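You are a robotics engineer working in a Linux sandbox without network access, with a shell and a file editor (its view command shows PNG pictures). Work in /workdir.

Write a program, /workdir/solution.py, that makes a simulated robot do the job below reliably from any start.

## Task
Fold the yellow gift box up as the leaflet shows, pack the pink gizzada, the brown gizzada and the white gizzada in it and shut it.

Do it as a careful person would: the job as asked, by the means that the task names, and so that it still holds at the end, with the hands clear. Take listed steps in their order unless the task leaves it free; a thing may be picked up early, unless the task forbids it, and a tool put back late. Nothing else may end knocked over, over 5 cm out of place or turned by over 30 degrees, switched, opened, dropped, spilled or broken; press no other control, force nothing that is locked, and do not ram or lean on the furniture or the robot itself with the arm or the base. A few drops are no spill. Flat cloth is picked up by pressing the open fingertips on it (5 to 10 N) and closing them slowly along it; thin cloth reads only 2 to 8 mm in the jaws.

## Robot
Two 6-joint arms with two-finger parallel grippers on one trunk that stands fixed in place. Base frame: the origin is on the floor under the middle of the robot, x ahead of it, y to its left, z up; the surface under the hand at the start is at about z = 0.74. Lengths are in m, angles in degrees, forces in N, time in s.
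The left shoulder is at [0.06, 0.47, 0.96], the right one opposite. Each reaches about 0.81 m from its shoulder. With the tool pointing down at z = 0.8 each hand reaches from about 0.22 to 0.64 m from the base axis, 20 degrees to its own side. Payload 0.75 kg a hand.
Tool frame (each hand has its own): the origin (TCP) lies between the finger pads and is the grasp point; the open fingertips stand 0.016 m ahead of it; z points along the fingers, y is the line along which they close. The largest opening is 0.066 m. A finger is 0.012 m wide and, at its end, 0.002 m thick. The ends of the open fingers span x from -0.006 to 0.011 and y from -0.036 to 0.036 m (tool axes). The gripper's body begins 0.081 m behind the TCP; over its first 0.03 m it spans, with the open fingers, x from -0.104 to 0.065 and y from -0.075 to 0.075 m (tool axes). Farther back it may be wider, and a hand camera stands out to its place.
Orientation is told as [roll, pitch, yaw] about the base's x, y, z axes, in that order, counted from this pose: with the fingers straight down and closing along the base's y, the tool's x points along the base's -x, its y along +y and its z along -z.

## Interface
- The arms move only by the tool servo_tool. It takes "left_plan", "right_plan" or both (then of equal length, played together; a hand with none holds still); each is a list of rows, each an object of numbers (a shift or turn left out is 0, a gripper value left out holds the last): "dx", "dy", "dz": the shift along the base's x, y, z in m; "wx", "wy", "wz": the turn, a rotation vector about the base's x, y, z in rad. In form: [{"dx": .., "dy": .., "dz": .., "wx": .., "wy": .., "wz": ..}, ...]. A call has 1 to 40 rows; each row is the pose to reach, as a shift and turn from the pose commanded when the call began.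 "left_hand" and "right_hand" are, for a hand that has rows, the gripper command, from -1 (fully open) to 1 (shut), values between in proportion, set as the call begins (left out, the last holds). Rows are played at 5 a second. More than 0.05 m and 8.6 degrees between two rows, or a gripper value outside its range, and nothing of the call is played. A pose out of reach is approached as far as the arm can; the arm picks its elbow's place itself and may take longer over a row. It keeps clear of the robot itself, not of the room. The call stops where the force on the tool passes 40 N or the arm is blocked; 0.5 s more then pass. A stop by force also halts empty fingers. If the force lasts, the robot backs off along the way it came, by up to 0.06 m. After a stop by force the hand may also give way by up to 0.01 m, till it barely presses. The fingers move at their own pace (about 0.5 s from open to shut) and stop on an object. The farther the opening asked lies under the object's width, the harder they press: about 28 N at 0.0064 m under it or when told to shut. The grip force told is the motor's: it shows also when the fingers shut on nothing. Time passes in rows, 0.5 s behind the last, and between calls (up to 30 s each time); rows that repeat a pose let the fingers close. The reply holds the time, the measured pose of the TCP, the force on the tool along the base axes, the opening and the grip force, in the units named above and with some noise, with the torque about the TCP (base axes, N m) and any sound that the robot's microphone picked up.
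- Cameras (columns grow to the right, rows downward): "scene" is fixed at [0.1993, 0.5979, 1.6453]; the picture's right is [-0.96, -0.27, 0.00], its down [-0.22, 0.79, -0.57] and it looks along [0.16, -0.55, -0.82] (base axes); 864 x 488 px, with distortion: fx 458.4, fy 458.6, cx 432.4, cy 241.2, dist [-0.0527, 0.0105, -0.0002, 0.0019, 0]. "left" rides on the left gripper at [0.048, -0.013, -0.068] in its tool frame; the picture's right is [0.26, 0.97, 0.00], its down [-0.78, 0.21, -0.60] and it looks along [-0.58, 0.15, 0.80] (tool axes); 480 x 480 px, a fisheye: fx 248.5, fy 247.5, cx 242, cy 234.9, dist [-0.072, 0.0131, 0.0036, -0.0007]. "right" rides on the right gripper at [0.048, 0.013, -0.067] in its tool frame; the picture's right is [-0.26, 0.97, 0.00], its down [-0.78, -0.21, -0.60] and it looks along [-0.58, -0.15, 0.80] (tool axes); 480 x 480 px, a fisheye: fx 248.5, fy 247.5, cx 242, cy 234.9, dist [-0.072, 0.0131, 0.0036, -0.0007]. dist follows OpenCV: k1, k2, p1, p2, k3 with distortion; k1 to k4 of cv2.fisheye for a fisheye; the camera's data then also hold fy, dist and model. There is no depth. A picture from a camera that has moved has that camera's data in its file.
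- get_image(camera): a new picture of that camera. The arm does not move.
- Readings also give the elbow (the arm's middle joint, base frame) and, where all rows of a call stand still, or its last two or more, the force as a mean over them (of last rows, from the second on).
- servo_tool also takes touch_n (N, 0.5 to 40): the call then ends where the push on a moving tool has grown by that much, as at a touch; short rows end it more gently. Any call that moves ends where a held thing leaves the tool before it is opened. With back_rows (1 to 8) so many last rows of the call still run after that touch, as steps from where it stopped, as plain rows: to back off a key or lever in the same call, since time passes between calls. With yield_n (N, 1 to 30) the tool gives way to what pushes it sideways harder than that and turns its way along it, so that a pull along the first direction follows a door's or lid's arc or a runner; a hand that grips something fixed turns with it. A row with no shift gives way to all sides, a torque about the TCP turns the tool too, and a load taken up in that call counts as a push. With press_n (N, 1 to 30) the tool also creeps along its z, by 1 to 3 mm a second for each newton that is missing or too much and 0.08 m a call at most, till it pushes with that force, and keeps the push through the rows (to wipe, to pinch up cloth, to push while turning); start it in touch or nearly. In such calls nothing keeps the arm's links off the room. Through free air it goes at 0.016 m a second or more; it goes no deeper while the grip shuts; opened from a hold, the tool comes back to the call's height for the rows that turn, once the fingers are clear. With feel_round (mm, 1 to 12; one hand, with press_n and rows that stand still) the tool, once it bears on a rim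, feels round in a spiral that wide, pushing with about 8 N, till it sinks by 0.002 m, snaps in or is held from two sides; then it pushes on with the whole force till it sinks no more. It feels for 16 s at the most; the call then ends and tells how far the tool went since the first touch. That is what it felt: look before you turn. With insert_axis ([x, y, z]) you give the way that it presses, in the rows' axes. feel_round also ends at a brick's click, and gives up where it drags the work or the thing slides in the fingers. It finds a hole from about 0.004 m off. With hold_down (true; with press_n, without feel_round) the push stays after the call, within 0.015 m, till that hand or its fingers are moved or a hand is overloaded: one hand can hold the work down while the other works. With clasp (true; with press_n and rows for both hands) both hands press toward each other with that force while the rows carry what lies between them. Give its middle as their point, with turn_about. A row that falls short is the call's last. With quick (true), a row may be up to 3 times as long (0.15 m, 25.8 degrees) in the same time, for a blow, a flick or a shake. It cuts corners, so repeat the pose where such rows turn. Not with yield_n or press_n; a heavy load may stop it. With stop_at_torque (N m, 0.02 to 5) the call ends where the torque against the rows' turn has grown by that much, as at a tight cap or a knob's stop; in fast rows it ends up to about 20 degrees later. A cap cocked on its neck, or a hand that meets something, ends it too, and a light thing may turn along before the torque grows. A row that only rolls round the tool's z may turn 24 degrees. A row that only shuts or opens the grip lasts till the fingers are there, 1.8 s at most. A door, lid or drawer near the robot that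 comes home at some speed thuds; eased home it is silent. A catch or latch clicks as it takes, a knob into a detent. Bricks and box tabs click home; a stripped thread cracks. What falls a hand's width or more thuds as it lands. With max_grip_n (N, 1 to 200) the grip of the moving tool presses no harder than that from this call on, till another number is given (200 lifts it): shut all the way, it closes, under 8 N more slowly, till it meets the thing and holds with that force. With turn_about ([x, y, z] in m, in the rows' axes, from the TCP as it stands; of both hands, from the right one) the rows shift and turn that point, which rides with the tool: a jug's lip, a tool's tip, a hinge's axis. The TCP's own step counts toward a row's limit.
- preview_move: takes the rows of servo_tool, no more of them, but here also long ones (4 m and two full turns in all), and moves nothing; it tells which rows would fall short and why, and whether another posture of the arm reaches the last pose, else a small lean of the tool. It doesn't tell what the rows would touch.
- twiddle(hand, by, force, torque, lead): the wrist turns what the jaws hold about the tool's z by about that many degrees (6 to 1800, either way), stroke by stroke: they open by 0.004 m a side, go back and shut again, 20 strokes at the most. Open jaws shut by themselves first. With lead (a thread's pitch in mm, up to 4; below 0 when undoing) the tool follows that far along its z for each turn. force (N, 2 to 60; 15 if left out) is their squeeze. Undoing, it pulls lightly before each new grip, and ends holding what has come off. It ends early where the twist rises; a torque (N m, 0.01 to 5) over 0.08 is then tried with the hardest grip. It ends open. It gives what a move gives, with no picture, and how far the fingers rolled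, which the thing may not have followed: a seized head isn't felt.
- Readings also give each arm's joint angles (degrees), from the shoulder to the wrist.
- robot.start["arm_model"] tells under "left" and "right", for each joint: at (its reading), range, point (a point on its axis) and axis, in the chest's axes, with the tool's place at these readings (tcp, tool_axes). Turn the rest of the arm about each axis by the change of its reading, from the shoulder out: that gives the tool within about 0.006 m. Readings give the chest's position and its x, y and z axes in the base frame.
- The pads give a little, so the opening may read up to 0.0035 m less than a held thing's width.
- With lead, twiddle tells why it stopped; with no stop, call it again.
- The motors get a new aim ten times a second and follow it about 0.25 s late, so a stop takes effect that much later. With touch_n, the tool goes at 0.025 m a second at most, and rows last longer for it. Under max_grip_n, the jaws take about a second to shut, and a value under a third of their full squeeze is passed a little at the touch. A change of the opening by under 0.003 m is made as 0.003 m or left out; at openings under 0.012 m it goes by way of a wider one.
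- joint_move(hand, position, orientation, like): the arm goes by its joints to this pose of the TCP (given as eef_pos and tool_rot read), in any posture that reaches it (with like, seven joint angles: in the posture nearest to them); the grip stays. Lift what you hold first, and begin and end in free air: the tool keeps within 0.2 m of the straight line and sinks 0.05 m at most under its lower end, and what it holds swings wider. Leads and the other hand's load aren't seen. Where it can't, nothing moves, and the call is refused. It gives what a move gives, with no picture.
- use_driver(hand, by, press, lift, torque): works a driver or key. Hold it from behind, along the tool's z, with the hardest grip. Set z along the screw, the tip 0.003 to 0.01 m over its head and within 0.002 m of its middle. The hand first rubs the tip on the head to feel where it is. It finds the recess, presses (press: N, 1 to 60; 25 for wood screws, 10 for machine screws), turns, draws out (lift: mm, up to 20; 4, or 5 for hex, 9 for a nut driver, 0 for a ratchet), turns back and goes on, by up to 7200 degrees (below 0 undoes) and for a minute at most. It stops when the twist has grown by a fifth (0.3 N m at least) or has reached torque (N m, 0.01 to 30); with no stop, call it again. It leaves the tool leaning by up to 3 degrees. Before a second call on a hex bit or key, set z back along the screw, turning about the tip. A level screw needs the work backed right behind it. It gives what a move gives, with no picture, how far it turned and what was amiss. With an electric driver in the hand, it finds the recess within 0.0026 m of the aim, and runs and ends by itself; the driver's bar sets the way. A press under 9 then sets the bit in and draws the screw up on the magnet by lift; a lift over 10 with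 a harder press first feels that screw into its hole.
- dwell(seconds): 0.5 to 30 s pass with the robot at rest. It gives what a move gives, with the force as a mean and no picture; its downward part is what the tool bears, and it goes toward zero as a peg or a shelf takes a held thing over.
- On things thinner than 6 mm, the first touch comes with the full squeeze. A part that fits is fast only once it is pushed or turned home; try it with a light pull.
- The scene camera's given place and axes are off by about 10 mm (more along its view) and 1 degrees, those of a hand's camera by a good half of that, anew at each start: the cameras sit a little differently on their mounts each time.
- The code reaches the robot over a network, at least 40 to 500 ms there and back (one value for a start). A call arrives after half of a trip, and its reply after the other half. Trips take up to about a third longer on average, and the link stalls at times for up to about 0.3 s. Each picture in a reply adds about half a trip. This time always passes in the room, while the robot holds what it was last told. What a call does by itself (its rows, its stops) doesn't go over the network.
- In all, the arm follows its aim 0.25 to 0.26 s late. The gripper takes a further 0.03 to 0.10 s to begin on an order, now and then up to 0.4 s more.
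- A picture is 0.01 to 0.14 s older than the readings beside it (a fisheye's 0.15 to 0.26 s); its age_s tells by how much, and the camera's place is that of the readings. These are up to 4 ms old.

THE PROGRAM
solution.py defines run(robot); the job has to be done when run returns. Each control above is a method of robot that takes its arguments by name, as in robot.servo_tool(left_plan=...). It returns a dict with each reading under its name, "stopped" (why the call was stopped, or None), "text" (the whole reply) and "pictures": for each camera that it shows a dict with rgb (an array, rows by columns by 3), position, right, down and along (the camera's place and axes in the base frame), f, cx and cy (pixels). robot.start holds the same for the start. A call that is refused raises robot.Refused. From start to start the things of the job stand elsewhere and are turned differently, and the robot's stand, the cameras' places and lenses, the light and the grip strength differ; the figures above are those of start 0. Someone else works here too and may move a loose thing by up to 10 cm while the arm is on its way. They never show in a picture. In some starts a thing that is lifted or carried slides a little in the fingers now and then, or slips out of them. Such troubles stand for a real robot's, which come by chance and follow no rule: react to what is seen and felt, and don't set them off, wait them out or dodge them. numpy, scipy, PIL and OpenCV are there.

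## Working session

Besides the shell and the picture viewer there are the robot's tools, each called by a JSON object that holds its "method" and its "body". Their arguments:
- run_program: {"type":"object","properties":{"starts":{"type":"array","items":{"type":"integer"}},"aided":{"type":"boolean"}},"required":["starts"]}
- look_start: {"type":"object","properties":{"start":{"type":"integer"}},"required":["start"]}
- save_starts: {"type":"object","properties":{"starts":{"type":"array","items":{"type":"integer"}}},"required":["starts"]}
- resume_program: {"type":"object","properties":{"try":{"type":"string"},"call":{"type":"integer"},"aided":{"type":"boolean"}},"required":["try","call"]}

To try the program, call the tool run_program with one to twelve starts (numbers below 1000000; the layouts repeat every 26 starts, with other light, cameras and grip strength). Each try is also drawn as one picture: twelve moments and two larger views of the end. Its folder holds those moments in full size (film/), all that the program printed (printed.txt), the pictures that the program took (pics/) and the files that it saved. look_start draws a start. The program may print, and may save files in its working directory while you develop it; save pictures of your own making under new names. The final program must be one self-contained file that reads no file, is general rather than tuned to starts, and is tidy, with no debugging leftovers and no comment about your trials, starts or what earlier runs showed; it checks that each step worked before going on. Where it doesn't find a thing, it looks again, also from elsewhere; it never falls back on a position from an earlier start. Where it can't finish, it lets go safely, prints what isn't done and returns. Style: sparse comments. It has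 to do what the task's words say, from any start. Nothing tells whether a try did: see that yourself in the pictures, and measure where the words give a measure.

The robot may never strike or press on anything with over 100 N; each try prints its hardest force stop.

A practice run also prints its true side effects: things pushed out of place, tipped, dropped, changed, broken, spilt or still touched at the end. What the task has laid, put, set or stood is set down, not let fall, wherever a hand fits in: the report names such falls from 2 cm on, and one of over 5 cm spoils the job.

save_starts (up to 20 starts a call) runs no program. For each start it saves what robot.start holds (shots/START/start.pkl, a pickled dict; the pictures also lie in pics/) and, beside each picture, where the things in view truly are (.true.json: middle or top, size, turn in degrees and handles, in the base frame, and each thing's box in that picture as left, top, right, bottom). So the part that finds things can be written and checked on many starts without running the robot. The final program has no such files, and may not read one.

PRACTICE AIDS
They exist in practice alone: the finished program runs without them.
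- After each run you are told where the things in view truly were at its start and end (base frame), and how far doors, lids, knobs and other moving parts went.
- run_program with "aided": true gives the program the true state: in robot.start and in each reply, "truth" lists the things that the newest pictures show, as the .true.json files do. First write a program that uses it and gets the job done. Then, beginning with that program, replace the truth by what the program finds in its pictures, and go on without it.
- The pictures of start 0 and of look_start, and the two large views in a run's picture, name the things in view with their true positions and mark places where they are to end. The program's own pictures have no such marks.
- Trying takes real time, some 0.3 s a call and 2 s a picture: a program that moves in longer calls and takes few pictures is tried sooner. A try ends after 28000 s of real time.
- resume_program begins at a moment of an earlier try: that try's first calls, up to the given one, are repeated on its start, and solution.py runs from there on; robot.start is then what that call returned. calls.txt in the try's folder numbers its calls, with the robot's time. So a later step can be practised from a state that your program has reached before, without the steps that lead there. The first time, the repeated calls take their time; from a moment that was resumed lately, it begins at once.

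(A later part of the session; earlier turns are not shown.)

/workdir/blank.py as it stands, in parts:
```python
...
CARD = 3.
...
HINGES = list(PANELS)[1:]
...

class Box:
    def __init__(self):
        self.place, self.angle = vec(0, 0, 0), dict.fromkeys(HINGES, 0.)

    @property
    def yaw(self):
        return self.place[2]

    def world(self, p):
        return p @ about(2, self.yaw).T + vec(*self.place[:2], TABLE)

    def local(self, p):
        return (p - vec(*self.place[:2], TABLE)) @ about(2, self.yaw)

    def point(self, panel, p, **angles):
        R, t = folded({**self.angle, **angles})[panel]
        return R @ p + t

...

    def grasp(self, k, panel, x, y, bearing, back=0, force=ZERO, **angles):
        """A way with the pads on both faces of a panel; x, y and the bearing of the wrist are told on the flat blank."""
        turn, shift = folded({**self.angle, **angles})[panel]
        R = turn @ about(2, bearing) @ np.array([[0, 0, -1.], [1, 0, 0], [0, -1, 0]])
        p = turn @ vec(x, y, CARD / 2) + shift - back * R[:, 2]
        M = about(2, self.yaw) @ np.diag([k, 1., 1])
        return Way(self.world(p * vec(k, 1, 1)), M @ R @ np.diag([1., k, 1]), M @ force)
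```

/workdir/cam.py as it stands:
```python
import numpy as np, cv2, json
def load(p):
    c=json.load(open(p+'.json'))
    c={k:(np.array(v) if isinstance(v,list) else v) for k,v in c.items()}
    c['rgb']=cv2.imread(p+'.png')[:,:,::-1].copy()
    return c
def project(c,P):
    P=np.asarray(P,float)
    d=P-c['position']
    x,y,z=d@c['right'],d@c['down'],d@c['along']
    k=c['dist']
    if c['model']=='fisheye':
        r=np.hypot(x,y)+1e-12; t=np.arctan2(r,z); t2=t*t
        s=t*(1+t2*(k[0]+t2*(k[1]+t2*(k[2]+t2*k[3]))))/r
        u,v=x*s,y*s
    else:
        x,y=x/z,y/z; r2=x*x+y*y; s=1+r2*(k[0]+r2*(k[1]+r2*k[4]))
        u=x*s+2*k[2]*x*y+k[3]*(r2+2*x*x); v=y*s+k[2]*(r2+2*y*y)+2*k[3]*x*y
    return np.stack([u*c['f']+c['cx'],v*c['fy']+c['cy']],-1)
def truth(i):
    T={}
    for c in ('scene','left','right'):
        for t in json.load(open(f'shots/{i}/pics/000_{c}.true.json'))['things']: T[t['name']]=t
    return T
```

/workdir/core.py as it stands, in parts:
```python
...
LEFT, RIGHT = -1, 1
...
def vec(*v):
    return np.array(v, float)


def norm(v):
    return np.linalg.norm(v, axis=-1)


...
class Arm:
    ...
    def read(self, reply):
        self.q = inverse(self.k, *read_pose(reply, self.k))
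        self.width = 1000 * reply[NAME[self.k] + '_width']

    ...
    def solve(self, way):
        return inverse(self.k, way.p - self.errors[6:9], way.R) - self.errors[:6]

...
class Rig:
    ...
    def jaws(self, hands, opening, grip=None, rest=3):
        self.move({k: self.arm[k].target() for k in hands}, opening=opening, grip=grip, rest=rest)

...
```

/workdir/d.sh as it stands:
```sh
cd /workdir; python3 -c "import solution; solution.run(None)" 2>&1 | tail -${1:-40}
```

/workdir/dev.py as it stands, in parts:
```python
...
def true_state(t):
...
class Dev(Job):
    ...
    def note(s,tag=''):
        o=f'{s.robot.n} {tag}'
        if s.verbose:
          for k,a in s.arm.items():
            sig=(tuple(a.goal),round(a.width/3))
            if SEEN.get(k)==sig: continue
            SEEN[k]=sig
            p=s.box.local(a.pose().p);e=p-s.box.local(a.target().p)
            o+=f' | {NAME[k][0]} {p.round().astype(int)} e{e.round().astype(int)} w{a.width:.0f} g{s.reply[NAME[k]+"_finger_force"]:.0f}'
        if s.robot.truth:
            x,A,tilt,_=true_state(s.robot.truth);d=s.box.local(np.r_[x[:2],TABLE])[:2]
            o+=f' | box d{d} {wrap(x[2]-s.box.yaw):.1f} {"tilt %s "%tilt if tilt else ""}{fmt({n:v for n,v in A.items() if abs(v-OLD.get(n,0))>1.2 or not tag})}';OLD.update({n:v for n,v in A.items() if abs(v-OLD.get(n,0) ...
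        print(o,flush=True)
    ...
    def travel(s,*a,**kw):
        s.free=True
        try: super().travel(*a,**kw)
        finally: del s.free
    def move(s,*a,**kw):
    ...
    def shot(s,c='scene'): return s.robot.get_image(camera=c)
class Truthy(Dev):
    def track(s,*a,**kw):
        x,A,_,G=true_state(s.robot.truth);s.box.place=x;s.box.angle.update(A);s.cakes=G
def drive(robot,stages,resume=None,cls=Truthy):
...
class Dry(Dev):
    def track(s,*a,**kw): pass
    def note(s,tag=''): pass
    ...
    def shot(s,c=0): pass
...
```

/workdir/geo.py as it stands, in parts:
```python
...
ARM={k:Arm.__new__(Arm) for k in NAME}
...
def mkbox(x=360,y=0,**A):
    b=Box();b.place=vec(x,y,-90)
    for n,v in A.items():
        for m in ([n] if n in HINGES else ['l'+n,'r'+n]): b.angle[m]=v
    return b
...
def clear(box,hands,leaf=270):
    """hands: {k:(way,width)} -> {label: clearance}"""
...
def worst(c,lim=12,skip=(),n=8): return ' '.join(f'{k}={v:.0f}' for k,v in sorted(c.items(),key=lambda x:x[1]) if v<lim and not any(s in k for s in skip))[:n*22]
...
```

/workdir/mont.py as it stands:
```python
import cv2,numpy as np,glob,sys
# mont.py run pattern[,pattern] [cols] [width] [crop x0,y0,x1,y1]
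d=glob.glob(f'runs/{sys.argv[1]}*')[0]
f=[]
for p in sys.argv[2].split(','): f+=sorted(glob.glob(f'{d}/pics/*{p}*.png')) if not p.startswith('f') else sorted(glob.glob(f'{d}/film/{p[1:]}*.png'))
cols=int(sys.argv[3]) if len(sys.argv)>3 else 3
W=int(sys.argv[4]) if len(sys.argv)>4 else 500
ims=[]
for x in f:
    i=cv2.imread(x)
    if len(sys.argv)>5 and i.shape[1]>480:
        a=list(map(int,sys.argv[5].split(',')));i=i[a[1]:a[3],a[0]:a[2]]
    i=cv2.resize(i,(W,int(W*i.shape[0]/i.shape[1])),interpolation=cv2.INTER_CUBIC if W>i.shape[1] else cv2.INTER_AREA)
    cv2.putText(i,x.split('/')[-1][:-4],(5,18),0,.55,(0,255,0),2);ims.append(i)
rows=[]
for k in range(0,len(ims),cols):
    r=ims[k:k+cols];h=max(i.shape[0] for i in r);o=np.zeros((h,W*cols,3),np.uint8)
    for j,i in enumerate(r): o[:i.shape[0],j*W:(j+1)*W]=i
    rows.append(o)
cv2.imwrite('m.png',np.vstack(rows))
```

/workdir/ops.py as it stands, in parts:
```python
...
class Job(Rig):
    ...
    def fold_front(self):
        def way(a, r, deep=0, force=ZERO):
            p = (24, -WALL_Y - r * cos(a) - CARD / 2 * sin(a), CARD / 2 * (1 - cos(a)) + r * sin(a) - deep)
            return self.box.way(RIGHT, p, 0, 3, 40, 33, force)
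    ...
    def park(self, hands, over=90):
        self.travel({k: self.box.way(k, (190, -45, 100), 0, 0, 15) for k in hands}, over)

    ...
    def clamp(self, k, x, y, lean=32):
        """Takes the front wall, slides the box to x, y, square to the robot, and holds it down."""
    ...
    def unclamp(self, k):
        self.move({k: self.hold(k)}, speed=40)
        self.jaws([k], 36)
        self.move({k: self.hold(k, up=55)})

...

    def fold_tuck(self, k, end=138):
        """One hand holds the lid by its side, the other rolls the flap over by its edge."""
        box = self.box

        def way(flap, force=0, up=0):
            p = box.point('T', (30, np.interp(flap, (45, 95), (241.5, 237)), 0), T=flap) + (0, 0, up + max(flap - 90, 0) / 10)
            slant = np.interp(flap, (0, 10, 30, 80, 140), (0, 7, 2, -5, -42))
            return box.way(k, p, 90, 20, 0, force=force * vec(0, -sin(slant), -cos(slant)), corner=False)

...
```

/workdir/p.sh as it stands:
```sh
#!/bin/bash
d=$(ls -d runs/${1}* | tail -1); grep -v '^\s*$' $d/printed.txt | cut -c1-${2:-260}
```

View /workdir/start0/pics/000_scene.png

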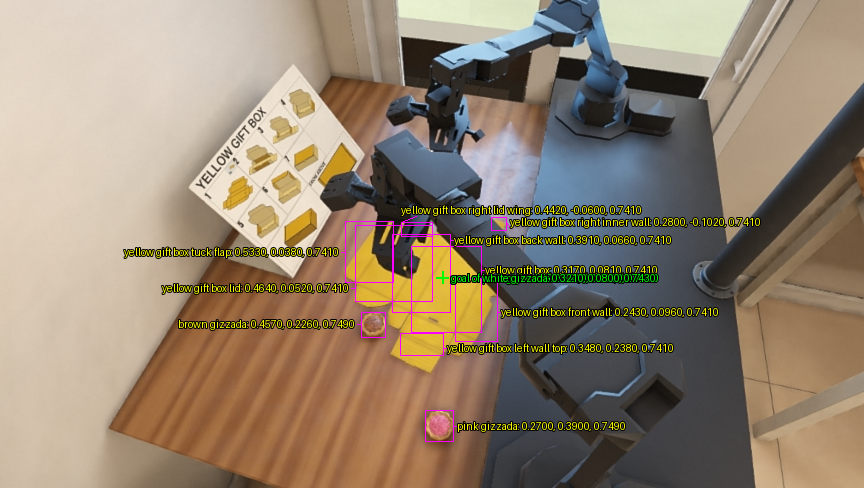

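```bash
cd /workdir && python3 /tmp/lay.py; cp /tmp/lay.py old/lay.py; ./p.sh 056 | tail -8; python3 - <<'E'
import json
for c in ('scene','left','right'):
    d=json.load(open(f'/workdir/shots/22/pics/000_{c}.true.json'))
    for t in d['things']:
        if 'gizz' in t['name'] or t['name']=='yellow gift box' or 'leaf' in t['name']: print(c,t)
    print({k:v for k,v in d.items() if k!='things'})
E
```

```text
 0 box [ 317.   81. -101.] p[270. 390.] b[457. 226.] w[ 477. -293.] 
 1 box [445. -13. -24.] p[456. 298.] b[228. 328.] w[ 378. -366.] 
 2 box [399. -86.   7.] p[241. 223.] b[341. 295.] w[ 343. -370.] 
 3 box [ 347. -118.  -77.] p[363. 236.] b[268. 201.] w[ 316. -367.] 
 4 box [ 358.  -22. -119.] p[406. 279.] b[523. 225.] w[ 294. -312.] 
 5 box [358. -45. -96.] p[639. 155.] b[510. 246.] w[ 548. -268.] 
 6 box [ 395. -130.  -45.] p[292. 211.] b[357. 322.] w[ 425. -347.] 
 7 box [416. -67.  52.] p[449. 201.] b[469. 308.] w[ 408. -299.] 
 8 box [ 291. -113.  -93.] p[278. 245.] b[441. 219.] w[ 411. -407.] 
 9 box [390.   9. -93.] p[375. 290.] b[549. 278.] w[ 430. -284.] 
10 box [408. -62. -15.] p[297. 216.] b[457. 236.] w[ 403. -350.] 
11 box [ 443. -120.  111.] p[531. 242.] b[409. 201.] w[ 338. -379.] 
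12 box [445.  56.  93.] p[340. 317.] b[634. 149.] w[ 480. -264.] 
13 box [ 352.    8. -115.] p[406. 350.] b[225. 300.] w[ 375. -305.] 
14 box [345. -48. -79.] p[252. 244.] b[356. 319.] w[ 271. -307.] 
15 box [352. -83. -94.] p[655. 154.] b[461. 248.] w[ 579. -298.] 
16 box [365.  13. 136.] p[465. 203.] b[505. 320.] w[ 356. -292.] 
17 box [440.  -2. 152.] p[330. 270.] b[517. 205.] w[ 560. -279.] 
18 box [435. -11. 138.] p[303. 284.] b[395. 292.] w[ 316. -309.] 
19 box [379. 105. -81.] p[401. 431.] b[241. 310.] w[ 468. -283.] 
20 box [430.  16.  82.] p[317. 225.] b[581. 227.] w[ 373. -283.] 
21 box [378. -95. -87.] p[375. 251.] b[685. 206.] w[ 511. -288.] 
22 box [337. -35. -88.] p[285. 345.] b[434. 212.] w[ 420. -290.] 
23 box [499.   1. 100.] p[361. 208.] b[569. 221.] w[ 436. -290.] 
24 box [ 376. -108.  -33.] p[345. 239.] b[264. 272.] w[ 346. -430.] 
25 box [ 343.  -57. -102.] p[439. 229.] b[518. 304.] w[ 382. -343.] 
    ~~~~~~^^^^^^^^^^^^^^
  File "/workdir/dev.py", line 73, in send
    def send(s,rows,options): Job.play(s,rows,options)
                              ~~~~~~~~^^^^^^^^^^^^^^^^
  File "/workdir/core.py", line 253, in play
    raise (Slipped if 'left the tool' in why else Trouble)(f'a move was cut short ({why})')
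core.Trouble: a move was cut short (stopped in row 3 (right hand): the force on the tool passed its limit at 40 N (the readings are from after the stop); the commanded pose is now the measured one)
195 exc | l [-105  -22   26] e[0 0 0] w8 g22 | r [ 25  25 189] e[0 0 0] w0 g0 | box d[-0.9  0.1] -0.0 L=6 T=1
scene {'name': 'yellow gift box', 'centre': [0.337, -0.035, 0.741], 'size': [0.216, 0.103, 0.003], 'yaw': -88.0, 'tilt': 0, 'foot_top_z': [0.74, 0.743], 'box': [420, 191, 495, 279]}
scene {'name': 'pink gizzada', 'centre': [0.285, 0.345, 0.749], 'size': [0.052, 0.052, 0.018], 'yaw': -114.0, 'tilt': 0, 'foot_top_z': [0.74, 0.758], 'box': [416, 398, 451, 434]}
scene {'name': 'brown gizzada', 'centre': [0.434, 0.212, 0.749], 'size': [0.052, 0.052, 0.018], 'yaw': -131.0, 'tilt': 0, 'foot_top_z': [0.74, 0.758], 'box': [354, 306, 386, 335]}
scene {'name': 'white gizzada', 'centre': [0.42, -0.29, 0.749], 'size': [0.052, 0.052, 0.018], 'yaw': 139.0, 'tilt': 0, 'foot_top_z': [0.74, 0.758]}
{'time_s': 0.0}
left {'name': 'yellow gift box', 'centre': [0.337, -0.035, 0.741], 'size': [0.216, 0.103, 0.003], 'yaw': -88.0, 'tilt': 0, 'foot_top_z': [0.74, 0.743], 'box': [13, 23, 169, 154]}
left {'name': 'pink gizzada', 'centre': [0.285, 0.345, 0.749], 'size': [0.052, 0.052, 0.018], 'yaw': -114.0, 'tilt': 0, 'foot_top_z': [0.74, 0.758], 'box': [322, 74, 363, 114]}
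left {'name': 'brown gizzada', 'centre': [0.434, 0.212, 0.749], 'size': [0.052, 0.052, 0.018], 'yaw': -131.0, 'tilt': 0, 'foot_top_z': [0.74, 0.758], 'box': [213, 144, 250, 180]}
left {'name': 'white gizzada', 'centre': [0.42, -0.29, 0.749], 'size': [0.052, 0.052, 0.018], 'yaw': 139.0, 'tilt': 0, 'foot_top_z': [0.74, 0.758], 'box': [-14, 122, 9, 161]}
{'time_s': 0.0}
right {'name': 'yellow gift box', 'centre': [0.337, -0.035, 0.741], 'size': [0.216, 0.103, 0.003], 'yaw': -88.0, 'tilt': 0, 'foot_top_z': [0.74, 0.743], 'box': [219, 59, 387, 186]}
right {'name': 'pink gizzada', 'centre': [0.285, 0.345, 0.749], 'size': [0.052, 0.052, 0.018], 'yaw': -114.0, 'tilt': 0, 'foot_top_z': [0.74, 0.758], 'box': [448, 56, 481, 102]}
right {'name': 'brown gizzada', 'centre': [0.434, 0.212, 0.749], 'size': [0.052, 0.052, 0.018], 'yaw': -131.0, 'tilt': 0, 'foot_top_z': [0.74, 0.758], 'box': [423, 138, 451, 175]}
right {'name': 'white gizzada', 'centre': [0.42, -0.29, 0.749], 'size': [0.052, 0.052, 0.018], 'yaw': 139.0, 'tilt': 0, 'foot_top_z': [0.74, 0.758], 'box': [151, 210, 177, 243]}
{'time_s': 0.0}
```

```bash
cd /workdir && python3 - <<'E'
import re
s=open('blank.py').read()
old=s[s.index('class Box:'):]
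i=old.index('    def point(');j=old.index('    def way(');k=old.index('    def grasp(')
new='''class Frame:
    """A place on the table: x, y and yaw."""

    def __init__(self, *place):
        self.place = vec(*place)

'''+old[old.index('    @property'):i]+old[j:k]+'''
class Box(Frame):
    def __init__(self):
        super().__init__(0, 0, 0)
        self.angle = dict.fromkeys(HINGES, 0.)

'''+old[i:j]+old[k:]
open('blank.py','w').write(s.replace(old,new))
s=open('ops.py').read()
s=s.replace('''    def fold_tuck(self''','''    def pick(self, k, spot, lean):
        def way(z):
            return spot.way(k, (0, 0, z), 90, 0, lean, corner=False)
        self.travel({k: way(40)}, 90, opening=66)
        self.move({k: way(6)}, speed=50, rest=1)
        self.note('round')
        self.jaws([k], 40, grip=3.5, rest=7)
        self.note('gripped')
        self.move({k: way(20)}, speed=50)
        self.note('lifted')

    def put(self, k, x):
        def way(z, x=x):
            return self.box.way(k, (k * x, 3, z), 90, 0, -14, corner=False)
        self.travel({k: way(72)}, 72)
        self.move({k: way(25)}, speed=50, firm=[k])
        self.note('above')
        self.move({k: way(CARD + 5)}, speed=30, rest=1, firm=[k])
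        self.note('down')
        self.jaws([k], 58, grip=200)
        self.note('open')
        self.move({k: way(72)}, speed=60)
        self.note('free')

    def spread(self, k):
        def way(z):
            return self.box.way(k, (0, 3, z), 90, 0, -14, corner=False)
        self.move({k: way(72)}, opening=0, grip=200)
        self.move({k: way(9)}, speed=60, firm=[k])
        for width in (24, 34, 44, 54):
            self.jaws([k], width, rest=1)
        self.note('spread')
        self.move({k: way(72)}, speed=60)

    def fold_tuck(self''')
open('ops.py','w').write(s)
s=open('dev.py').read()
s=s.replace('''x,A,tilt,_=true_state(s.robot.truth);d=''','''x,A,tilt,G=true_state(s.robot.truth)
            for n,g in G.items():
                if norm(g-OLD.get(n,g+9))>.7: o+=f' | {n} {s.box.local(g)}'
                OLD[n]=g
            d=''')
open('dev.py','w').write(s)
E
cat > solution.py <<'E'
import sys; sys.path.insert(0,'/workdir')
from dev import *
def run(robot): drive(robot,['j.clamp(LEFT,395,20),j.unclamp(LEFT),j.track()','j.pick(LEFT,Frame(285,345,-110),-14),j.put(LEFT,-44)','j.pick(LEFT,Frame(434,212,-110),-14),j.put(LEFT,44),j.spread(LEFT),j.park([LEFT])','j.pick(RIGHT,Frame(420,-290,-70),-14),j.put(RIGHT,0),j.park([RIGHT]),j.track(),j.note(),j.shot(),j.shot("right")'],resume=('056_start22',182))
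E
./d.sh
```

```text
Traceback (most recent call last):
  File "<string>", line 1, in <module>
    import solution; solution.run(None)
                     ~~~~~~~~~~~~^^^^^^
  File "/workdir/solution.py", line 3, in run
    def run(robot): drive(robot,['j.clamp(LEFT,395,20),j.unclamp(LEFT),j.track()','j.pick(LEFT,Frame(285,345,-110),-14),j.put(LEFT,-44)','j.pick(LEFT,Frame(434,212,-110),-14),j.put(LEFT,44),j.spread(LEFT),j.park([LEFT])','j.pick(RIGHT,Frame(420,-290,-70),-14),j.put(RIGHT,0),j.park([RIGHT]),j.track(),j.note(),j.shot(),j.shot("right")'],resume=('056_start22',182))
                    ~~~~~^^^^^^^^^^^^^^^^^^^^^^^^^^^^^^^^^^^^^^^^^^^^^^^^^^^^^^^^^^^^^^^^^^^^^^^^^^^^^^^^^^^^^^^^^^^^^^^^^^^^^^^^^^^^^^^^^^^^^^^^^^^^^^^^^^^^^^^^^^^^^^^^^^^^^^^^^^^^^^^^^^^^^^^^^^^^^^^^^^^^^^^^^^^^^^^^^^^^^^^^^^^^^^^^^^^^^^^^^^^^^^^^^^^^^^^^^^^^^^^^^^^^^^^^^^^^^^^^^^^^^^^^^^^^^^^^^^^^^^^^^^^^^^^^^^^^^^^^^^^^^^^^^^^^^^^^^^^^^^^^^^^^^^^^^^^^^^^^^^^
  File "/workdir/dev.py", line 99, in drive
    if robot is None: return dry(stages,resume)
                             ~~~^^^^^^^^^^^^^^^
  File "/workdir/dev.py", line 135, in dry
    eval(st,dict(globals(),j=job)) if isinstance(st,str) else st(job)
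    ~~~~^^^^^^^^^^^^^^^^^^^^^^^^^^
  File "<string>", line 1, in <module>
    import solution; solution.run(None)
  File "/workdir/ops.py", line 270, in pick
    self.move({k: way(6)}, speed=50, rest=1)
    ~~~~~~~~~^^^^^^^^^^^^^^^^^^^^^^^^^^^^^^^
  File "/workdir/dev.py", line 86, in move
    try: super().move(*a,**kw)
         ~~~~~~~~~~~~^^^^^^^^^
  File "/workdir/core.py", line 223, in move
    raise Trouble(f'the {NAME[k]} hand cannot reach there')
core.Trouble: the left hand cannot reach there
== dry j.clamp(LEFT,395,20),j.unclamp(LEFT),j.track() 189
   ~ 190 L.d405/stand=-10
    q left [ 33.  11. 154. -74.  -0. -90.]
```

```bash
cd /workdir && python3 - <<'E'
from geo import *
b=mkbox(395,20,F=90,B=90,L=3,o=90,t=90,i=90,fe=90,be=90)
for k,p in ((LEFT,(285,345)),(LEFT,(434,212)),(RIGHT,(420,-290)),(LEFT,(225,300))):
  print(p)
  for yaw in range(-180,180,30):
    w=Frame(*p,yaw).way(k,(0,0,6),90,0,-14,corner=False)
    print(yaw,ARM[k].solve(w).round(),worst(clear(b,{k:(w,66)}),25,n=4))
E
```

```text
(285, 345)
-180 [ 17.  14. 146.  41.  21.  69.] 
-150 [ 21.  12. 150.  53.  11.  90.] L.joint5=10 L.rail/stand=15 L.d405/stand=21
-120 [ 29.  11. 152.   7.   2. 172.] L.d405/stand=-19 L.joint5=-7 L.rail/stand=21
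-90 [ 36.  12. 150. -54.  10. -91.] L.d405/stand=-19 L.joint5=8
-60 [ 41.  14. 146. -42.  20. -70.] L.d405/stand=-19 L.rail/stand=21
-30 [ 41.  17. 140. -29.  29. -53.] L.rail/stand=15 L.d405/stand=21
0 [ 39.  19. 135. -19.  37. -36.] 
30 [ 34.  21. 131.  -9.  41. -18.] 
60 [ 29.  22. 129.  -0.  43.  -1.] 
90 [ 24.  21. 131.   9.  42.  17.] 
120 [ 20.  19. 134.  18.  37.  34.] 
150 [ 17.  17. 140.  28.  30.  52.] 
(434, 212)
-180 [ 29.  35. 102.  20.  38. 103.] L.cam/lw=11
-150 [ 31.  32. 107.  14.  29. 140.] L.cam/lw=18
-120 [  35.   31.  109.   -3.   26. -172.] L.joint6=5
-90 [  39.   33.  106.  -17.   31. -127.] L.f+/lw=0 L.rail/lw=8 L.rail/L=18 L.rail/T=23 L.f+/lt=24 L.f+/lo=24
-60 [ 41.  36. 100. -20.  42. -94.] L.rail/lw=-12 L.f+/lw=-7 L.rail/L=10 L.f+/lo=11 L.f+/lt=11 L.f+/lbe=14 L.f+/li=16 L.body
-30 [ 41.  40.  92. -17.  53. -68.] L.rail/lw=-11 L.f+/lw=-1 L.body/lw=4 L.rail/L=14 L.body/L=14 L.d405/lw=15 L.body/T=16 L.
0 [ 40.  43.  84. -12.  62. -44.] L.body/lw=-16 L.d405/L=-16 L.d405/lw=-16 L.rail/lw=-5 L.d405/T=10 L.body/T=16 L.body/L=1
30 [ 37.  46.  79.  -6.  68. -20.] L.body/lw=-11 L.rail/lw=-7 L.d405/lw=3 L.body/T=8 L.body/L=10 L.d405/L=14 L.f-/lo=16 L.f
60 [34. 47. 77.  1. 70.  4.] L.rail/lw=-12 L.f-/lw=-7 L.rail/L=1 L.f-/lt=11 L.f-/lo=11 L.body/lw=13 L.f-/L=14 L.f-/lb
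90 [31. 45. 80.  8. 67. 27.] L.rail/lw=-8 L.f-/lw=-6 L.rail/L=18 L.rail/T=23
120 [29. 42. 86. 14. 60. 51.] L.f-/lw=9 L.rail/lw=17
150 [28. 38. 94. 19. 49. 75.] L.cam/lw=10
(420, -290)
-180 [ 33.  35. 101. -15.  53. -47.] 
-150 [ 34.  32. 108. -21.  43. -70.] 
-120 [ 34.  28. 115. -24.  33. -97.] 
-90 [  31.   26.  120.  -18.   23. -133.] 
-60 [ 26.  25. 121.   3.  19. 173.] R.joint6=3
-30 [ 22.  27. 119.  21.  25. 124.] 
0 [ 19.  29. 113.  23.  35.  90.] 
30 [ 19.  33. 106.  19.  46.  65.] 
60 [ 21.  36. 100.  13.  54.  42.] 
90 [23. 38. 95.  6. 60. 20.] 
120 [27. 39. 93. -1. 62. -3.] 
150 [ 30.  38.  96.  -8.  59. -25.] 
(225, 300)
-180 [ 35.  11. 152.  55.  14.  72.] L.rail/stand=-25 L.f+/stand=-11 L.joint5=16 L.body/stand=22
-150 [ 42.  10. 156.  77.   4.  85.] L.rail/stand=-38 L.d405/stand=-31 L.f+/stand=-25 L.body/stand=-6 L.joint5=-3
-120 [ 50.  10. 156. -76.   5. -84.] L.d405/stand=-44 L.rail/stand=-35 L.f+/stand=-19 L.body/stand=-19 L.joint5=-2
-90 [ 57.  11. 152. -54.  15. -71.] L.d405/stand=-44 L.body/stand=-17 L.rail/stand=-10 L.f+/stand=5 L.f-/stand=5 L.joint5=17
-60 [ 59.  14. 147. -37.  24. -56.] L.d405/stand=-44 L.rail/stand=-35 L.f-/stand=-19 L.body/stand=-19
-30 [ 58.  16. 141. -24.  32. -41.] L.rail/stand=-38 L.d405/stand=-31 L.f-/stand=-25 L.body/stand=-6
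0 [ 54.  18. 137. -14.  37. -25.] L.rail/stand=-25 L.f-/stand=-11 L.body/stand=22
30 [ 48.  19. 134.  -4.  40.  -8.] L.rail/stand=-14 L.f-/stand=-9 L.cam/stand=10
60 [ 43.  19. 134.   5.  40.   9.] L.cam/stand=5 L.f-/stand=9 L.rail/stand=13
90 [ 38.  18. 137.  14.  37.  25.] L.cam/stand=12
120 [ 34.  16. 141.  25.  31.  42.] L.f+/stand=9 L.rail/stand=13 L.cam/stand=17
150 [ 33.  14. 147.  38.  23.  57.] L.rail/stand=-14 L.f+/stand=-9
```

```bash
cd /workdir && sed -i 's/Frame(285,345,-110)/Frame(285,345,180)/; s/Frame(434,212,-110)/Frame(434,212,-150)/; s/Frame(420,-290,-70)/Frame(420,-290,-10)/' solution.py && ./d.sh | cut -c1-250
```

```text
== dry j.clamp(LEFT,395,20),j.unclamp(LEFT),j.track() 189
   ~ 194 L.rail/T=7 L.cam/T=8
   ~ 195 L.cam/T=7 L.cam/L=7
   ~ 196 L.cam/L=7
   ~ 198 L.cam/L=7 L.cam/T=7
== dry j.pick(LEFT,Frame(285,345,180),-14),j.put(LEFT,-44) 198
   ~ 199 L.f+/T=-13 L.f+/L=-12 L.f+/lw=-12 L.f-/lw=-10 L.f-/L=-2 L.f-/T=-0 L.rail/T=3
   ~ 204 L.f-/lw=-13 L.rail/T=-12 L.f+/L=-10 L.f-/L=-9 L.f+/T=-9 L.f+/lw=-8 L.f-/T=-8 L.d405/T=-1 L.body/T=2 L.cam/T=6
   ~ 205 L.cam/T=6
   ~ 206 L.cam/T=7 L.cam/L=7
   ~ 207 L.cam/L=7
   ~ 209 L.cam/L=7 L.cam/T=7
   ~ 210 L.cam/T=8
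   ~ 211 L.cam/L=7 L.cam/T=7
   ~ 212 L.cam/L=8
   ~ 216 L.cam/L=7 L.cam/T=7
== dry j.pick(LEFT,Frame(434,212,-150),-14),j.put(LEFT,44),j.spread(LEFT),j.park([LEFT]) 217
   ~ 222 R.rail/T=-12 R.f-/rw=-7 R.d405/T=-3 R.f-/L=-3 R.f-/T=-2 R.cam/T=5
   ~ 223 R.cam/T=8
   ~ 224 R.cam/T=7 R.cam/L=7
   ~ 225 R.cam/L=7
   ~ 227 R.cam/L=7 R.cam/T=7
== dry j.pick(RIGHT,Frame(420,-290,-10),-14),j.put(RIGHT,0),j.park([RIGHT]),j.track(),j.note(),j.shot(),j.shot("right") 228
```

```bash
cd /workdir && python3 - <<'E'
s=open('ops.py').read()
a=s.index('    def pick(');b=s.index('    def fold_tuck(')
s=s[:a]+'''    def pick(self, k, spot, lean):
        def way(z):
            return spot.way(k, (0, 0, z), 90, 0, lean, corner=False)
        self.travel({k: way(40)}, 60, opening=66)
        self.move({k: way(7)}, speed=50, rest=1)
        self.note('round')
        self.jaws([k], 40, grip=3.5, rest=7)
        self.note('gripped')
        self.move({k: way(20)}, speed=50)
        self.note('lifted')

    def inside(self, k, x, z, y=3):
        return self.box.way(k, (k * x, y, z), 90, 0, -20, corner=False)

    def enter(self, k, x):
        self.travel({k: self.inside(k, k * 200, 40, -30)}, 40)
        self.move({k: [self.inside(k, k * 180, 72, -25), self.inside(k, x, 72, -15), self.inside(k, x, 66)]})

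    def leave(self, k, x):
        self.move({k: [self.inside(k, x, 66), self.inside(k, x, 72, -15), self.inside(k, k * 200, 72, -30)]})

    def put(self, k, x):
        self.move({k: self.inside(k, x, 26)}, speed=50, firm=[k])
        self.note('above')
        self.move({k: self.inside(k, x, CARD + 6)}, speed=30, rest=1, firm=[k])
        self.note('down')
        self.jaws([k], 58, grip=200)
        self.note('open')
        self.move({k: self.inside(k, x, 40)}, speed=60)
        self.note('free')

    def spread(self, k):
        self.move({k: self.inside(k, 0, 40)}, opening=0, grip=200, rest=1)
        self.move({k: self.inside(k, 0, 11)}, speed=60, firm=[k])
        for width in (24, 34, 44, 54):
            self.jaws([k], width, rest=1)
        self.note('spread')

'''+s[b:]
open('ops.py','w').write(s)
E
cat > solution.py <<'E'
import sys; sys.path.insert(0,'/workdir')
from dev import *
def run(robot): drive(robot,['j.clamp(LEFT,395,20),j.unclamp(LEFT),j.park([LEFT]),j.track()','j.pick(LEFT,Frame(285,345,170),-20),j.enter(LEFT,-44),j.put(LEFT,-44),j.leave(LEFT,-44)','j.pick(LEFT,Frame(434,212,-145),-20),j.enter(LEFT,44),j.put(LEFT,44),j.spread(LEFT),j.shot("left"),j.leave(LEFT,0)','j.pick(RIGHT,Frame(420,-290,-10),-20),j.enter(RIGHT,0),j.shot("right"),j.put(RIGHT,0),j.leave(RIGHT,0),j.track(),j.note(),j.shot(),j.shot("right")'],resume=('056_start22',182))
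E
./d.sh | cut -c1-250
```

```text
== dry j.clamp(LEFT,395,20),j.unclamp(LEFT),j.park([LEFT]),j.track() 190
== dry j.pick(LEFT,Frame(285,345,170),-20),j.enter(LEFT,-44),j.put(LEFT,-44),j.leave(LEFT,-44) 201
== dry j.pick(LEFT,Frame(434,212,-145),-20),j.enter(LEFT,44),j.put(LEFT,44),j.spread(LEFT),j.shot("left"),j.leave(LEFT,0) 220
== dry j.pick(RIGHT,Frame(420,-290,-10),-20),j.enter(RIGHT,0),j.shot("right"),j.put(RIGHT,0),j.leave(RIGHT,0),j.track(),j.note(),j.shot(),j.shot("right") 231
```

{"method": "resume_program", "body": {"try": "runs/056_start22", "call": 182, "aided": true}}

```text
start 22: the program ran to its end; ended at 492 s after 53 calls; force stops 0; side effects: none; picture: runs/059_start22/film.png
truly, at the start (base frame, m): yellow gift box middle [0.337, -0.035, 0.741], turned -88.0 degrees; pink gizzada middle [0.285, 0.345, 0.749], turned -114.0 degrees; yellow gift box inside top [0.341, -0.035, 0.743], turned -88.0 degrees; brown gizzada middle [0.434, 0.212, 0.749], turned -131.0 degrees; white gizzada middle [0.42, -0.29, 0.749], turned 139.0 degrees; yellow gift box right outer wall middle [0.341, -0.167, 0.741], turned to -0.0 degrees (shut 90.0, open 0.0); yellow gift box right front ear middle [0.267, -0.165, 0.741], turned to -0.0 degrees (shut 90.0, open 0.0); yellow gift box right wall top middle [0.342, -0.195, 0.741], turned to 0.0 degrees (shut 90.0, open 0.0); yellow gift box left inner wall middle [0.33, 0.151, 0.741], turned to 0.0 degrees (shut 90.0, open 0.0); yellow gift box right inner wall middle [0.343, -0.221, 0.741], turned to 0.0 degrees (shut 90.0, open 0.0); yellow gift box left wall top middle [0.331, 0.125, 0.741], turned to 0.0 degrees (shut 90.0, open 0.0); yellow gift box right back ear middle [0.415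, -0.159, 0.741], turned to 0.0 degrees (shut 90.0, open 0.0); yellow gift box front wall middle [0.261, -0.038, 0.741], turned to 0.0 degrees (shut 90.0, open 0.0); yellow gift box left back ear middle [0.406, 0.095, 0.741], turned to 0.0 degrees (shut 90.0, open 0.0); yellow gift box left outer wall middle [0.332, 0.098, 0.741], turned to -0.0 degrees (shut 90.0, open 0.0); yellow gift box back wall middle [0.412, -0.032, 0.741], turned to -0.0 degrees (shut 90.0, open 0.0)
truly, at the end (base frame, m): yellow gift box middle [0.394, 0.021, 0.741], turned -90.0 degrees; pink gizzada middle [0.399, 0.083, 0.752], turned -20.0 degrees; yellow gift box inside top [0.398, 0.021, 0.743], turned -90.0 degrees; brown gizzada middle [0.442, 0.214, 0.748], turned -112.0 degrees; white gizzada middle [0.398, 0.02, 0.752], turned 59.0 degrees; yellow gift box right wall top middle [0.394, -0.084, 0.79], turned to 82.8 degrees (shut 90.0, open 0.0); yellow gift box left wall top middle [0.393, 0.126, 0.79], turned to 80.1 degrees (shut 90.0, open 0.0); yellow gift box left front ear middle [0.364, 0.126, 0.764], turned to 89.4 degrees (shut 90.0, open 0.0); yellow gift box right outer wall middle [0.394, -0.088, 0.766], turned to 89.4 degrees (shut 90.0, open 0.0); yellow gift box left outer wall middle [0.393, 0.129, 0.766], turned to 89.5 degrees (shut 90.0, open 0.0); yellow gift box right inner wall middle [0.394, -0.081, 0.767], turned to 96.3 degrees (shut 90.0, open 0.0); yellow gift box left inner wall middle [0.393, 0.122, 0.767], turned to 98.9 degrees (shut 90.0, open 0.0); yellow gift box right lid wing middle [0.446, -0.093, 0.841], turned to 2.3 degrees (shut 90.0, open 0.0); yellow gift box left lid wing middle [0.445, 0.135, 0.841], turned to 1.0 degrees (shut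 90.0, open 0.0); yellow gift box right back ear middle [0.424, -0.084, 0.764], turned to 89.5 degrees (shut 90.0, open 0.0); yellow gift box left back ear middle [0.423, 0.126, 0.764], turned to 89.4 degrees (shut 90.0, open 0.0)
truly, parts that move: yellow gift box right outer wall turns from 90 (shut) to 0 (open) degrees: -0 at the start, -0 to 89.4 on the way, 89.4 at the end; yellow gift box right front ear turns from 90 (shut) to 0 (open) degrees: -0 at the start, -0 to -0 on the way, -0 at the end; yellow gift box right wall top turns from 90 (shut) to 0 (open) degrees: 0 at the start, 0 to 82.8 on the way, 82.8 at the end; yellow gift box left inner wall turns from 90 (shut) to 0 (open) degrees: 0 at the start, 0 to 98.9 on the way, 98.9 at the end; yellow gift box right inner wall turns from 90 (shut) to 0 (open) degrees: 0 at the start, 0 to 96.3 on the way, 96.3 at the end; yellow gift box left wall top turns from 90 (shut) to 0 (open) degrees: 0 at the start, 0 to 80.1 on the way, 80.1 at the end; yellow gift box right back ear turns from 90 (shut) to 0 (open) degrees: 0 at the start, 0 to 89.5 on the way, 89.5 at the end; yellow gift box front wall turns from 90 (shut) to 0 (open) degrees: 0 at the start, 0 to 90.1 on the way, 90.1 at the end
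```

```bash
cd /workdir && ./p.sh 059 | grep -v "~"
```

```text
185 clamped | l [-38 -50  17] e[-1  1 -1] w2 g28 | r [188 -43  99] e[ 1  2 -3] w44 g0 | pink [-350.2 -114.2    9. ] | brown [-228.8   53.9    9. ] | white [283.5  26.8   9. ] | box d[0.1 1.6] -0.3 B=90 F=90 lfe=89 li=99 lo=90 lt=80 ri=96 ro=89 rt=83 rw=2
186 placed | l [-38 -54  17] e[-1 -2 -2] w2 g28 | box d[-0.8 -2.6] -0.1 
== done j.clamp(LEFT,395,20),j.unclamp(LEFT),j.park([LEFT]),j.track() call 190 t 381.4
192 round | l [-324 -104    5] e[ 0  3 -2] w66 g0 | box d[ 0. -0.] 0.0 
193 gripped | l [-323 -101    6] e[ 1  7 -1] w43 g3 | pink [-324.7 -103.4    9. ] | box d[0. 0.] 0.0 
194 lifted | l [-325 -107   17] e[ 0  0 -3] w43 g4 | pink [-325.7 -109.4   20. ] | box d[ 0. -0.] 0.0 
197 above | l [-45   5  27] e[-1  2  1] w43 g3 | pink [-45.2   3.5  30. ] | box d[-0.1 -0. ] 0.0 
198 down | l [-45   3   8] e[-1  0 -1] w43 g4 | pink [-46.2   2.5  12. ] | box d[-0.1 -0. ] 0.0 
199 open | l [-44   4   8] e[ 0  1 -1] w58 g0 | box d[-0.1 -0. ] 0.0 
200 free | l [-44   5  39] e[ 0  2 -1] w58 g0 | box d[-0.1 -0. ] 0.0 
== done j.pick(LEFT,Frame(285,345,170),-20),j.enter(LEFT,-44),j.put(LEFT,-44),j.leave(LEFT,-44) call 201 t 412.5
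204 round | l [-186   50   15] e[5 9 8] w66 g0 | brown [-196.    66.1    6. ] | box d[ 0.  -0.1] 0.0 
205 gripped | l [-188   51   14] e[ 3 10  7] w39 g0 | brown [-191.    56.1    6. ] | box d[ 0.  -0.1] 0.0 
206 lifted | l [-191   42   19] e[ 1  1 -1] w39 g0 | brown [-193.1   49.1    8. ] | box d[ 0.  -0.1] 0.0 
210 above | l [42  4 26] e[-2  1  0] w39 g0 | box d[ 0. -0.] 0.0 
211 down | l [42  2  8] e[-2 -1 -1] w39 g0 | box d[ 0.  -0.1] 0.0 
212 open | l [43  5  9] e[-1  2  0] w58 g0 | box d[ 0.  -0.1] 0.0 
213 free | l [44  4 41] e[0 1 1] w58 g0 | box d[ 0. -0.] 0.0 
219 spread | l [ 0  4 12] e[0 1 1] w54 g0 | pink [-62.2   5.6  12. ] | box d[-0.2 -0.1] -0.0 
== done j.pick(LEFT,Frame(434,212,-145),-20),j.enter(LEFT,44),j.put(LEFT,44),j.spread(LEFT),j.shot("left"),j.leave(LEFT,0) call 221 t 458.1
223 round | l [-202  -28   72] e[-2  2  0] w54 g0 | r [311  23   4] e[ 0 -2 -3] w66 g0 | box d[-0.2 -0.1] 0.0 lbe=89 rbe=90
224 gripped | r [311  27   5] e[ 1  2 -2] w47 g3 | white [310.9  27.1  10. ] | box d[-0.1 -0. ] 0.0 
225 lifted | r [313  25  17] e[ 2  0 -3] w43 g2 | white [311.8  24.1  20. ] | box d[-0.1 -0. ] 0.0 
229 above | r [ 1  4 24] e[ 1  1 -2] w44 g4 | white [ 1.8  4.3 29. ] | box d[-0.1 -0.1] 0.0 
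230 down | r [0 4 8] e[ 0  1 -1] w44 g3 | white [ 0.8  4.3 12. ] | box d[-0.1 -0.1] 0.0 
231 open | r [2 5 8] e[ 2  2 -1] w58 g0 | box d[-0.1 -0.1] 0.0 
232 free | r [ 0  5 42] e[0 2 2] w58 g0 | box d[-0.1 -0.1] 0.0 
233  | r [200 -30  71] e[ 0  0 -1] w58 g0 | box d[0. 0.] 0.0 B=89 F=90 lbe=89 li=99 lo=90 lt=80 lw=1 rbe=90 ri=96 ro=89 rt=83 rw=2
== done j.pick(RIGHT,Frame(420,-290,-10),-20),j.enter(RIGHT,0),j.shot("right"),j.put(RIGHT,0),j.leave(RIGHT,0),j.track(),j.note(),j.shot(),j.shot("right") call 235 t 491.1
```

```bash
cd /workdir && ls runs/059*/pics && python3 mont.py 059 left,right,scene 2 700
```

```text
269_left.json
269_left.png
278_right.json
278_right.png
285_scene.json
285_scene.png
286_right.json
286_right.png
```

View /workdir/m.png

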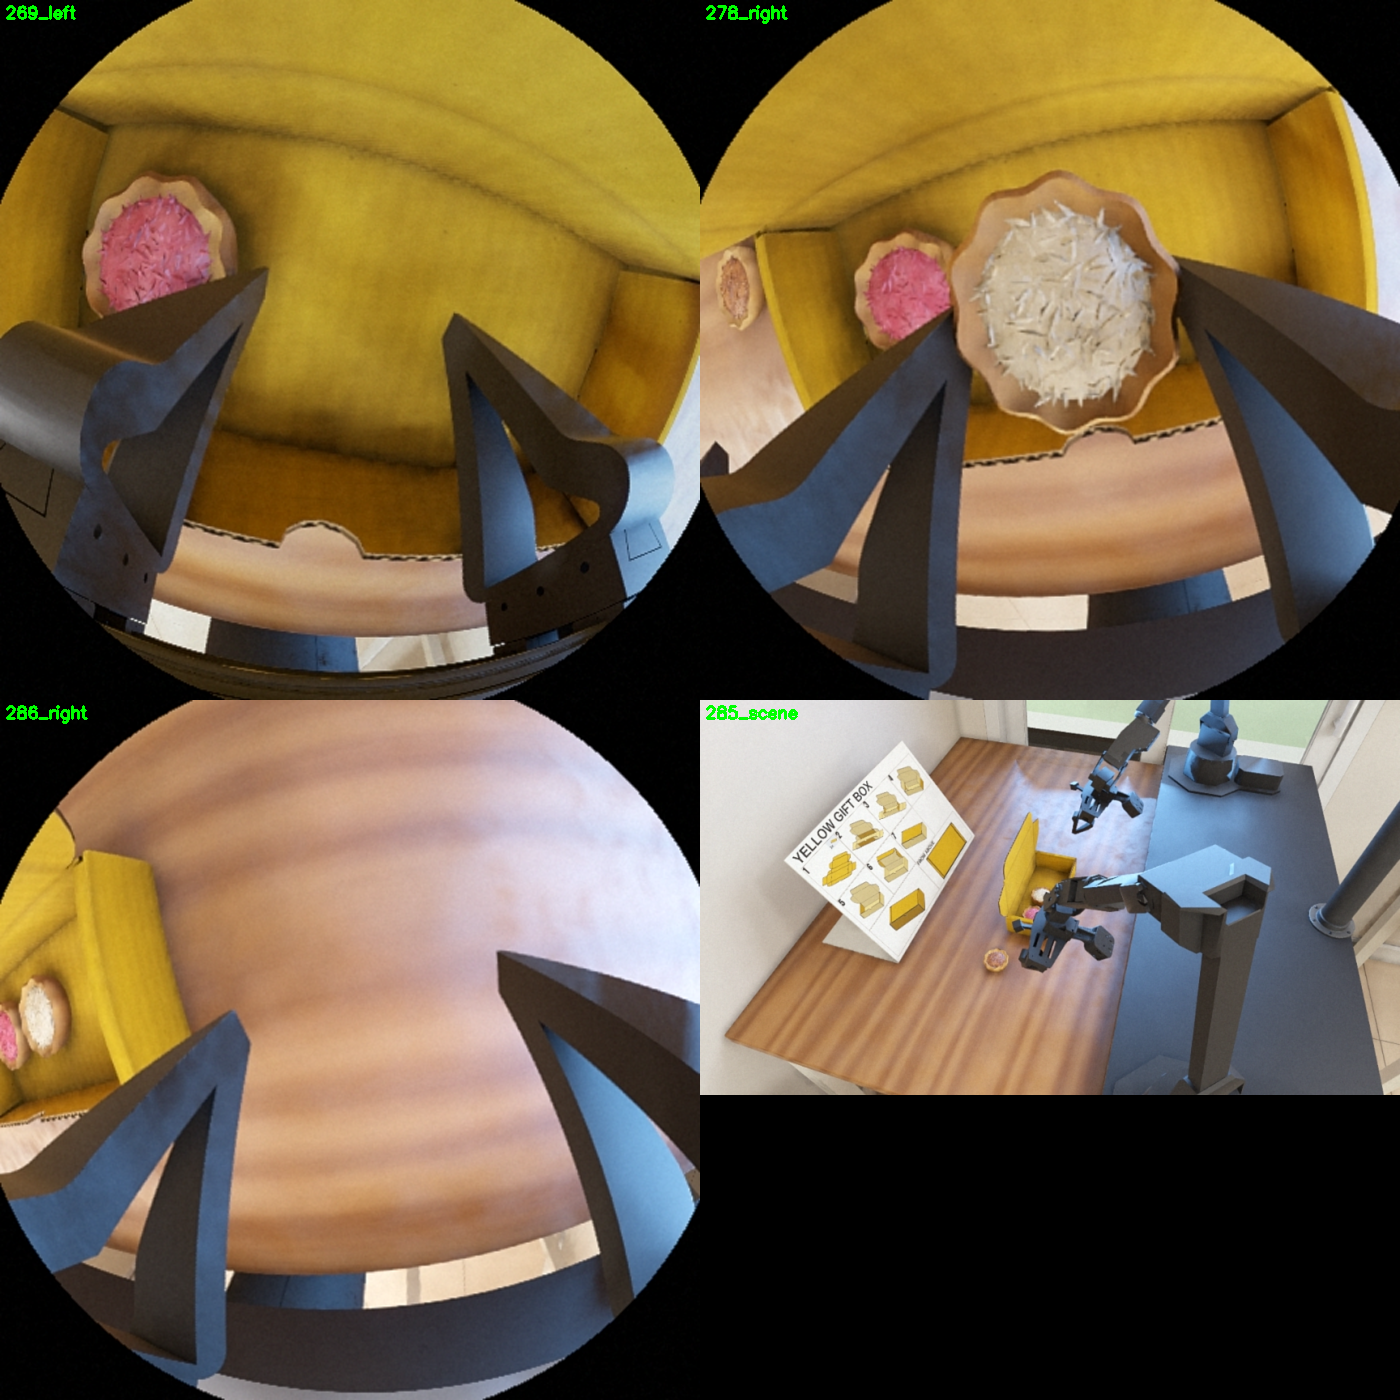

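```bash
cd /workdir && python3 - <<'E'
import cam,cv2,numpy as np
ims=[]
for i in range(26):
    c=cam.load(f'shots/{i}/pics/000_scene')
    X,Y=np.mgrid[950:50:-3.3,700:-700:-3.5]
    uv=cam.project(c,np.stack([X,Y,0*X+740],-1)/1000).astype(np.float32)
    im=cv2.remap(c['rgb'][:,:,::-1].copy(),uv,None,cv2.INTER_LINEAR)
    for x in (200,600): cv2.line(im,(0,int((950-x)/3.3)),(400,int((950-x)/3.3)),(0,255,0))
    for y in (-500,500): cv2.line(im,(int((700-y)/3.5),0),(int((700-y)/3.5),300),(0,255,0))
    cv2.putText(im,str(i),(5,20),0,.7,(0,0,255),2);ims.append(im)
    if i<6: print(i,c['position'],c['along'],c['f'])
ims+=[np.zeros_like(ims[0])]*4
cv2.imwrite('m.png',np.vstack([np.hstack(ims[i:i+5]) for i in range(0,30,5)]))
E
```

```text
0 [0.1993 0.5979 1.6453] [ 0.1553 -0.5521 -0.8192] 458.4
1 [-0.1167 -0.5904  1.8808] [ 0.3838  0.4266 -0.819 ] 628.0
2 [ 0.2235 -0.1118  1.7678] [ 0.113   0.0953 -0.989 ] 371.0
3 [-0.0386 -0.5073  1.544 ] [ 0.3669  0.4812 -0.7961] 539.3
4 [-0.2497  0.9261  2.1099] [ 0.3449 -0.5774 -0.7401] 628.0
5 [0.111  1.1553 1.8855] [ 0.2072 -0.7447 -0.6345] 628.0
```

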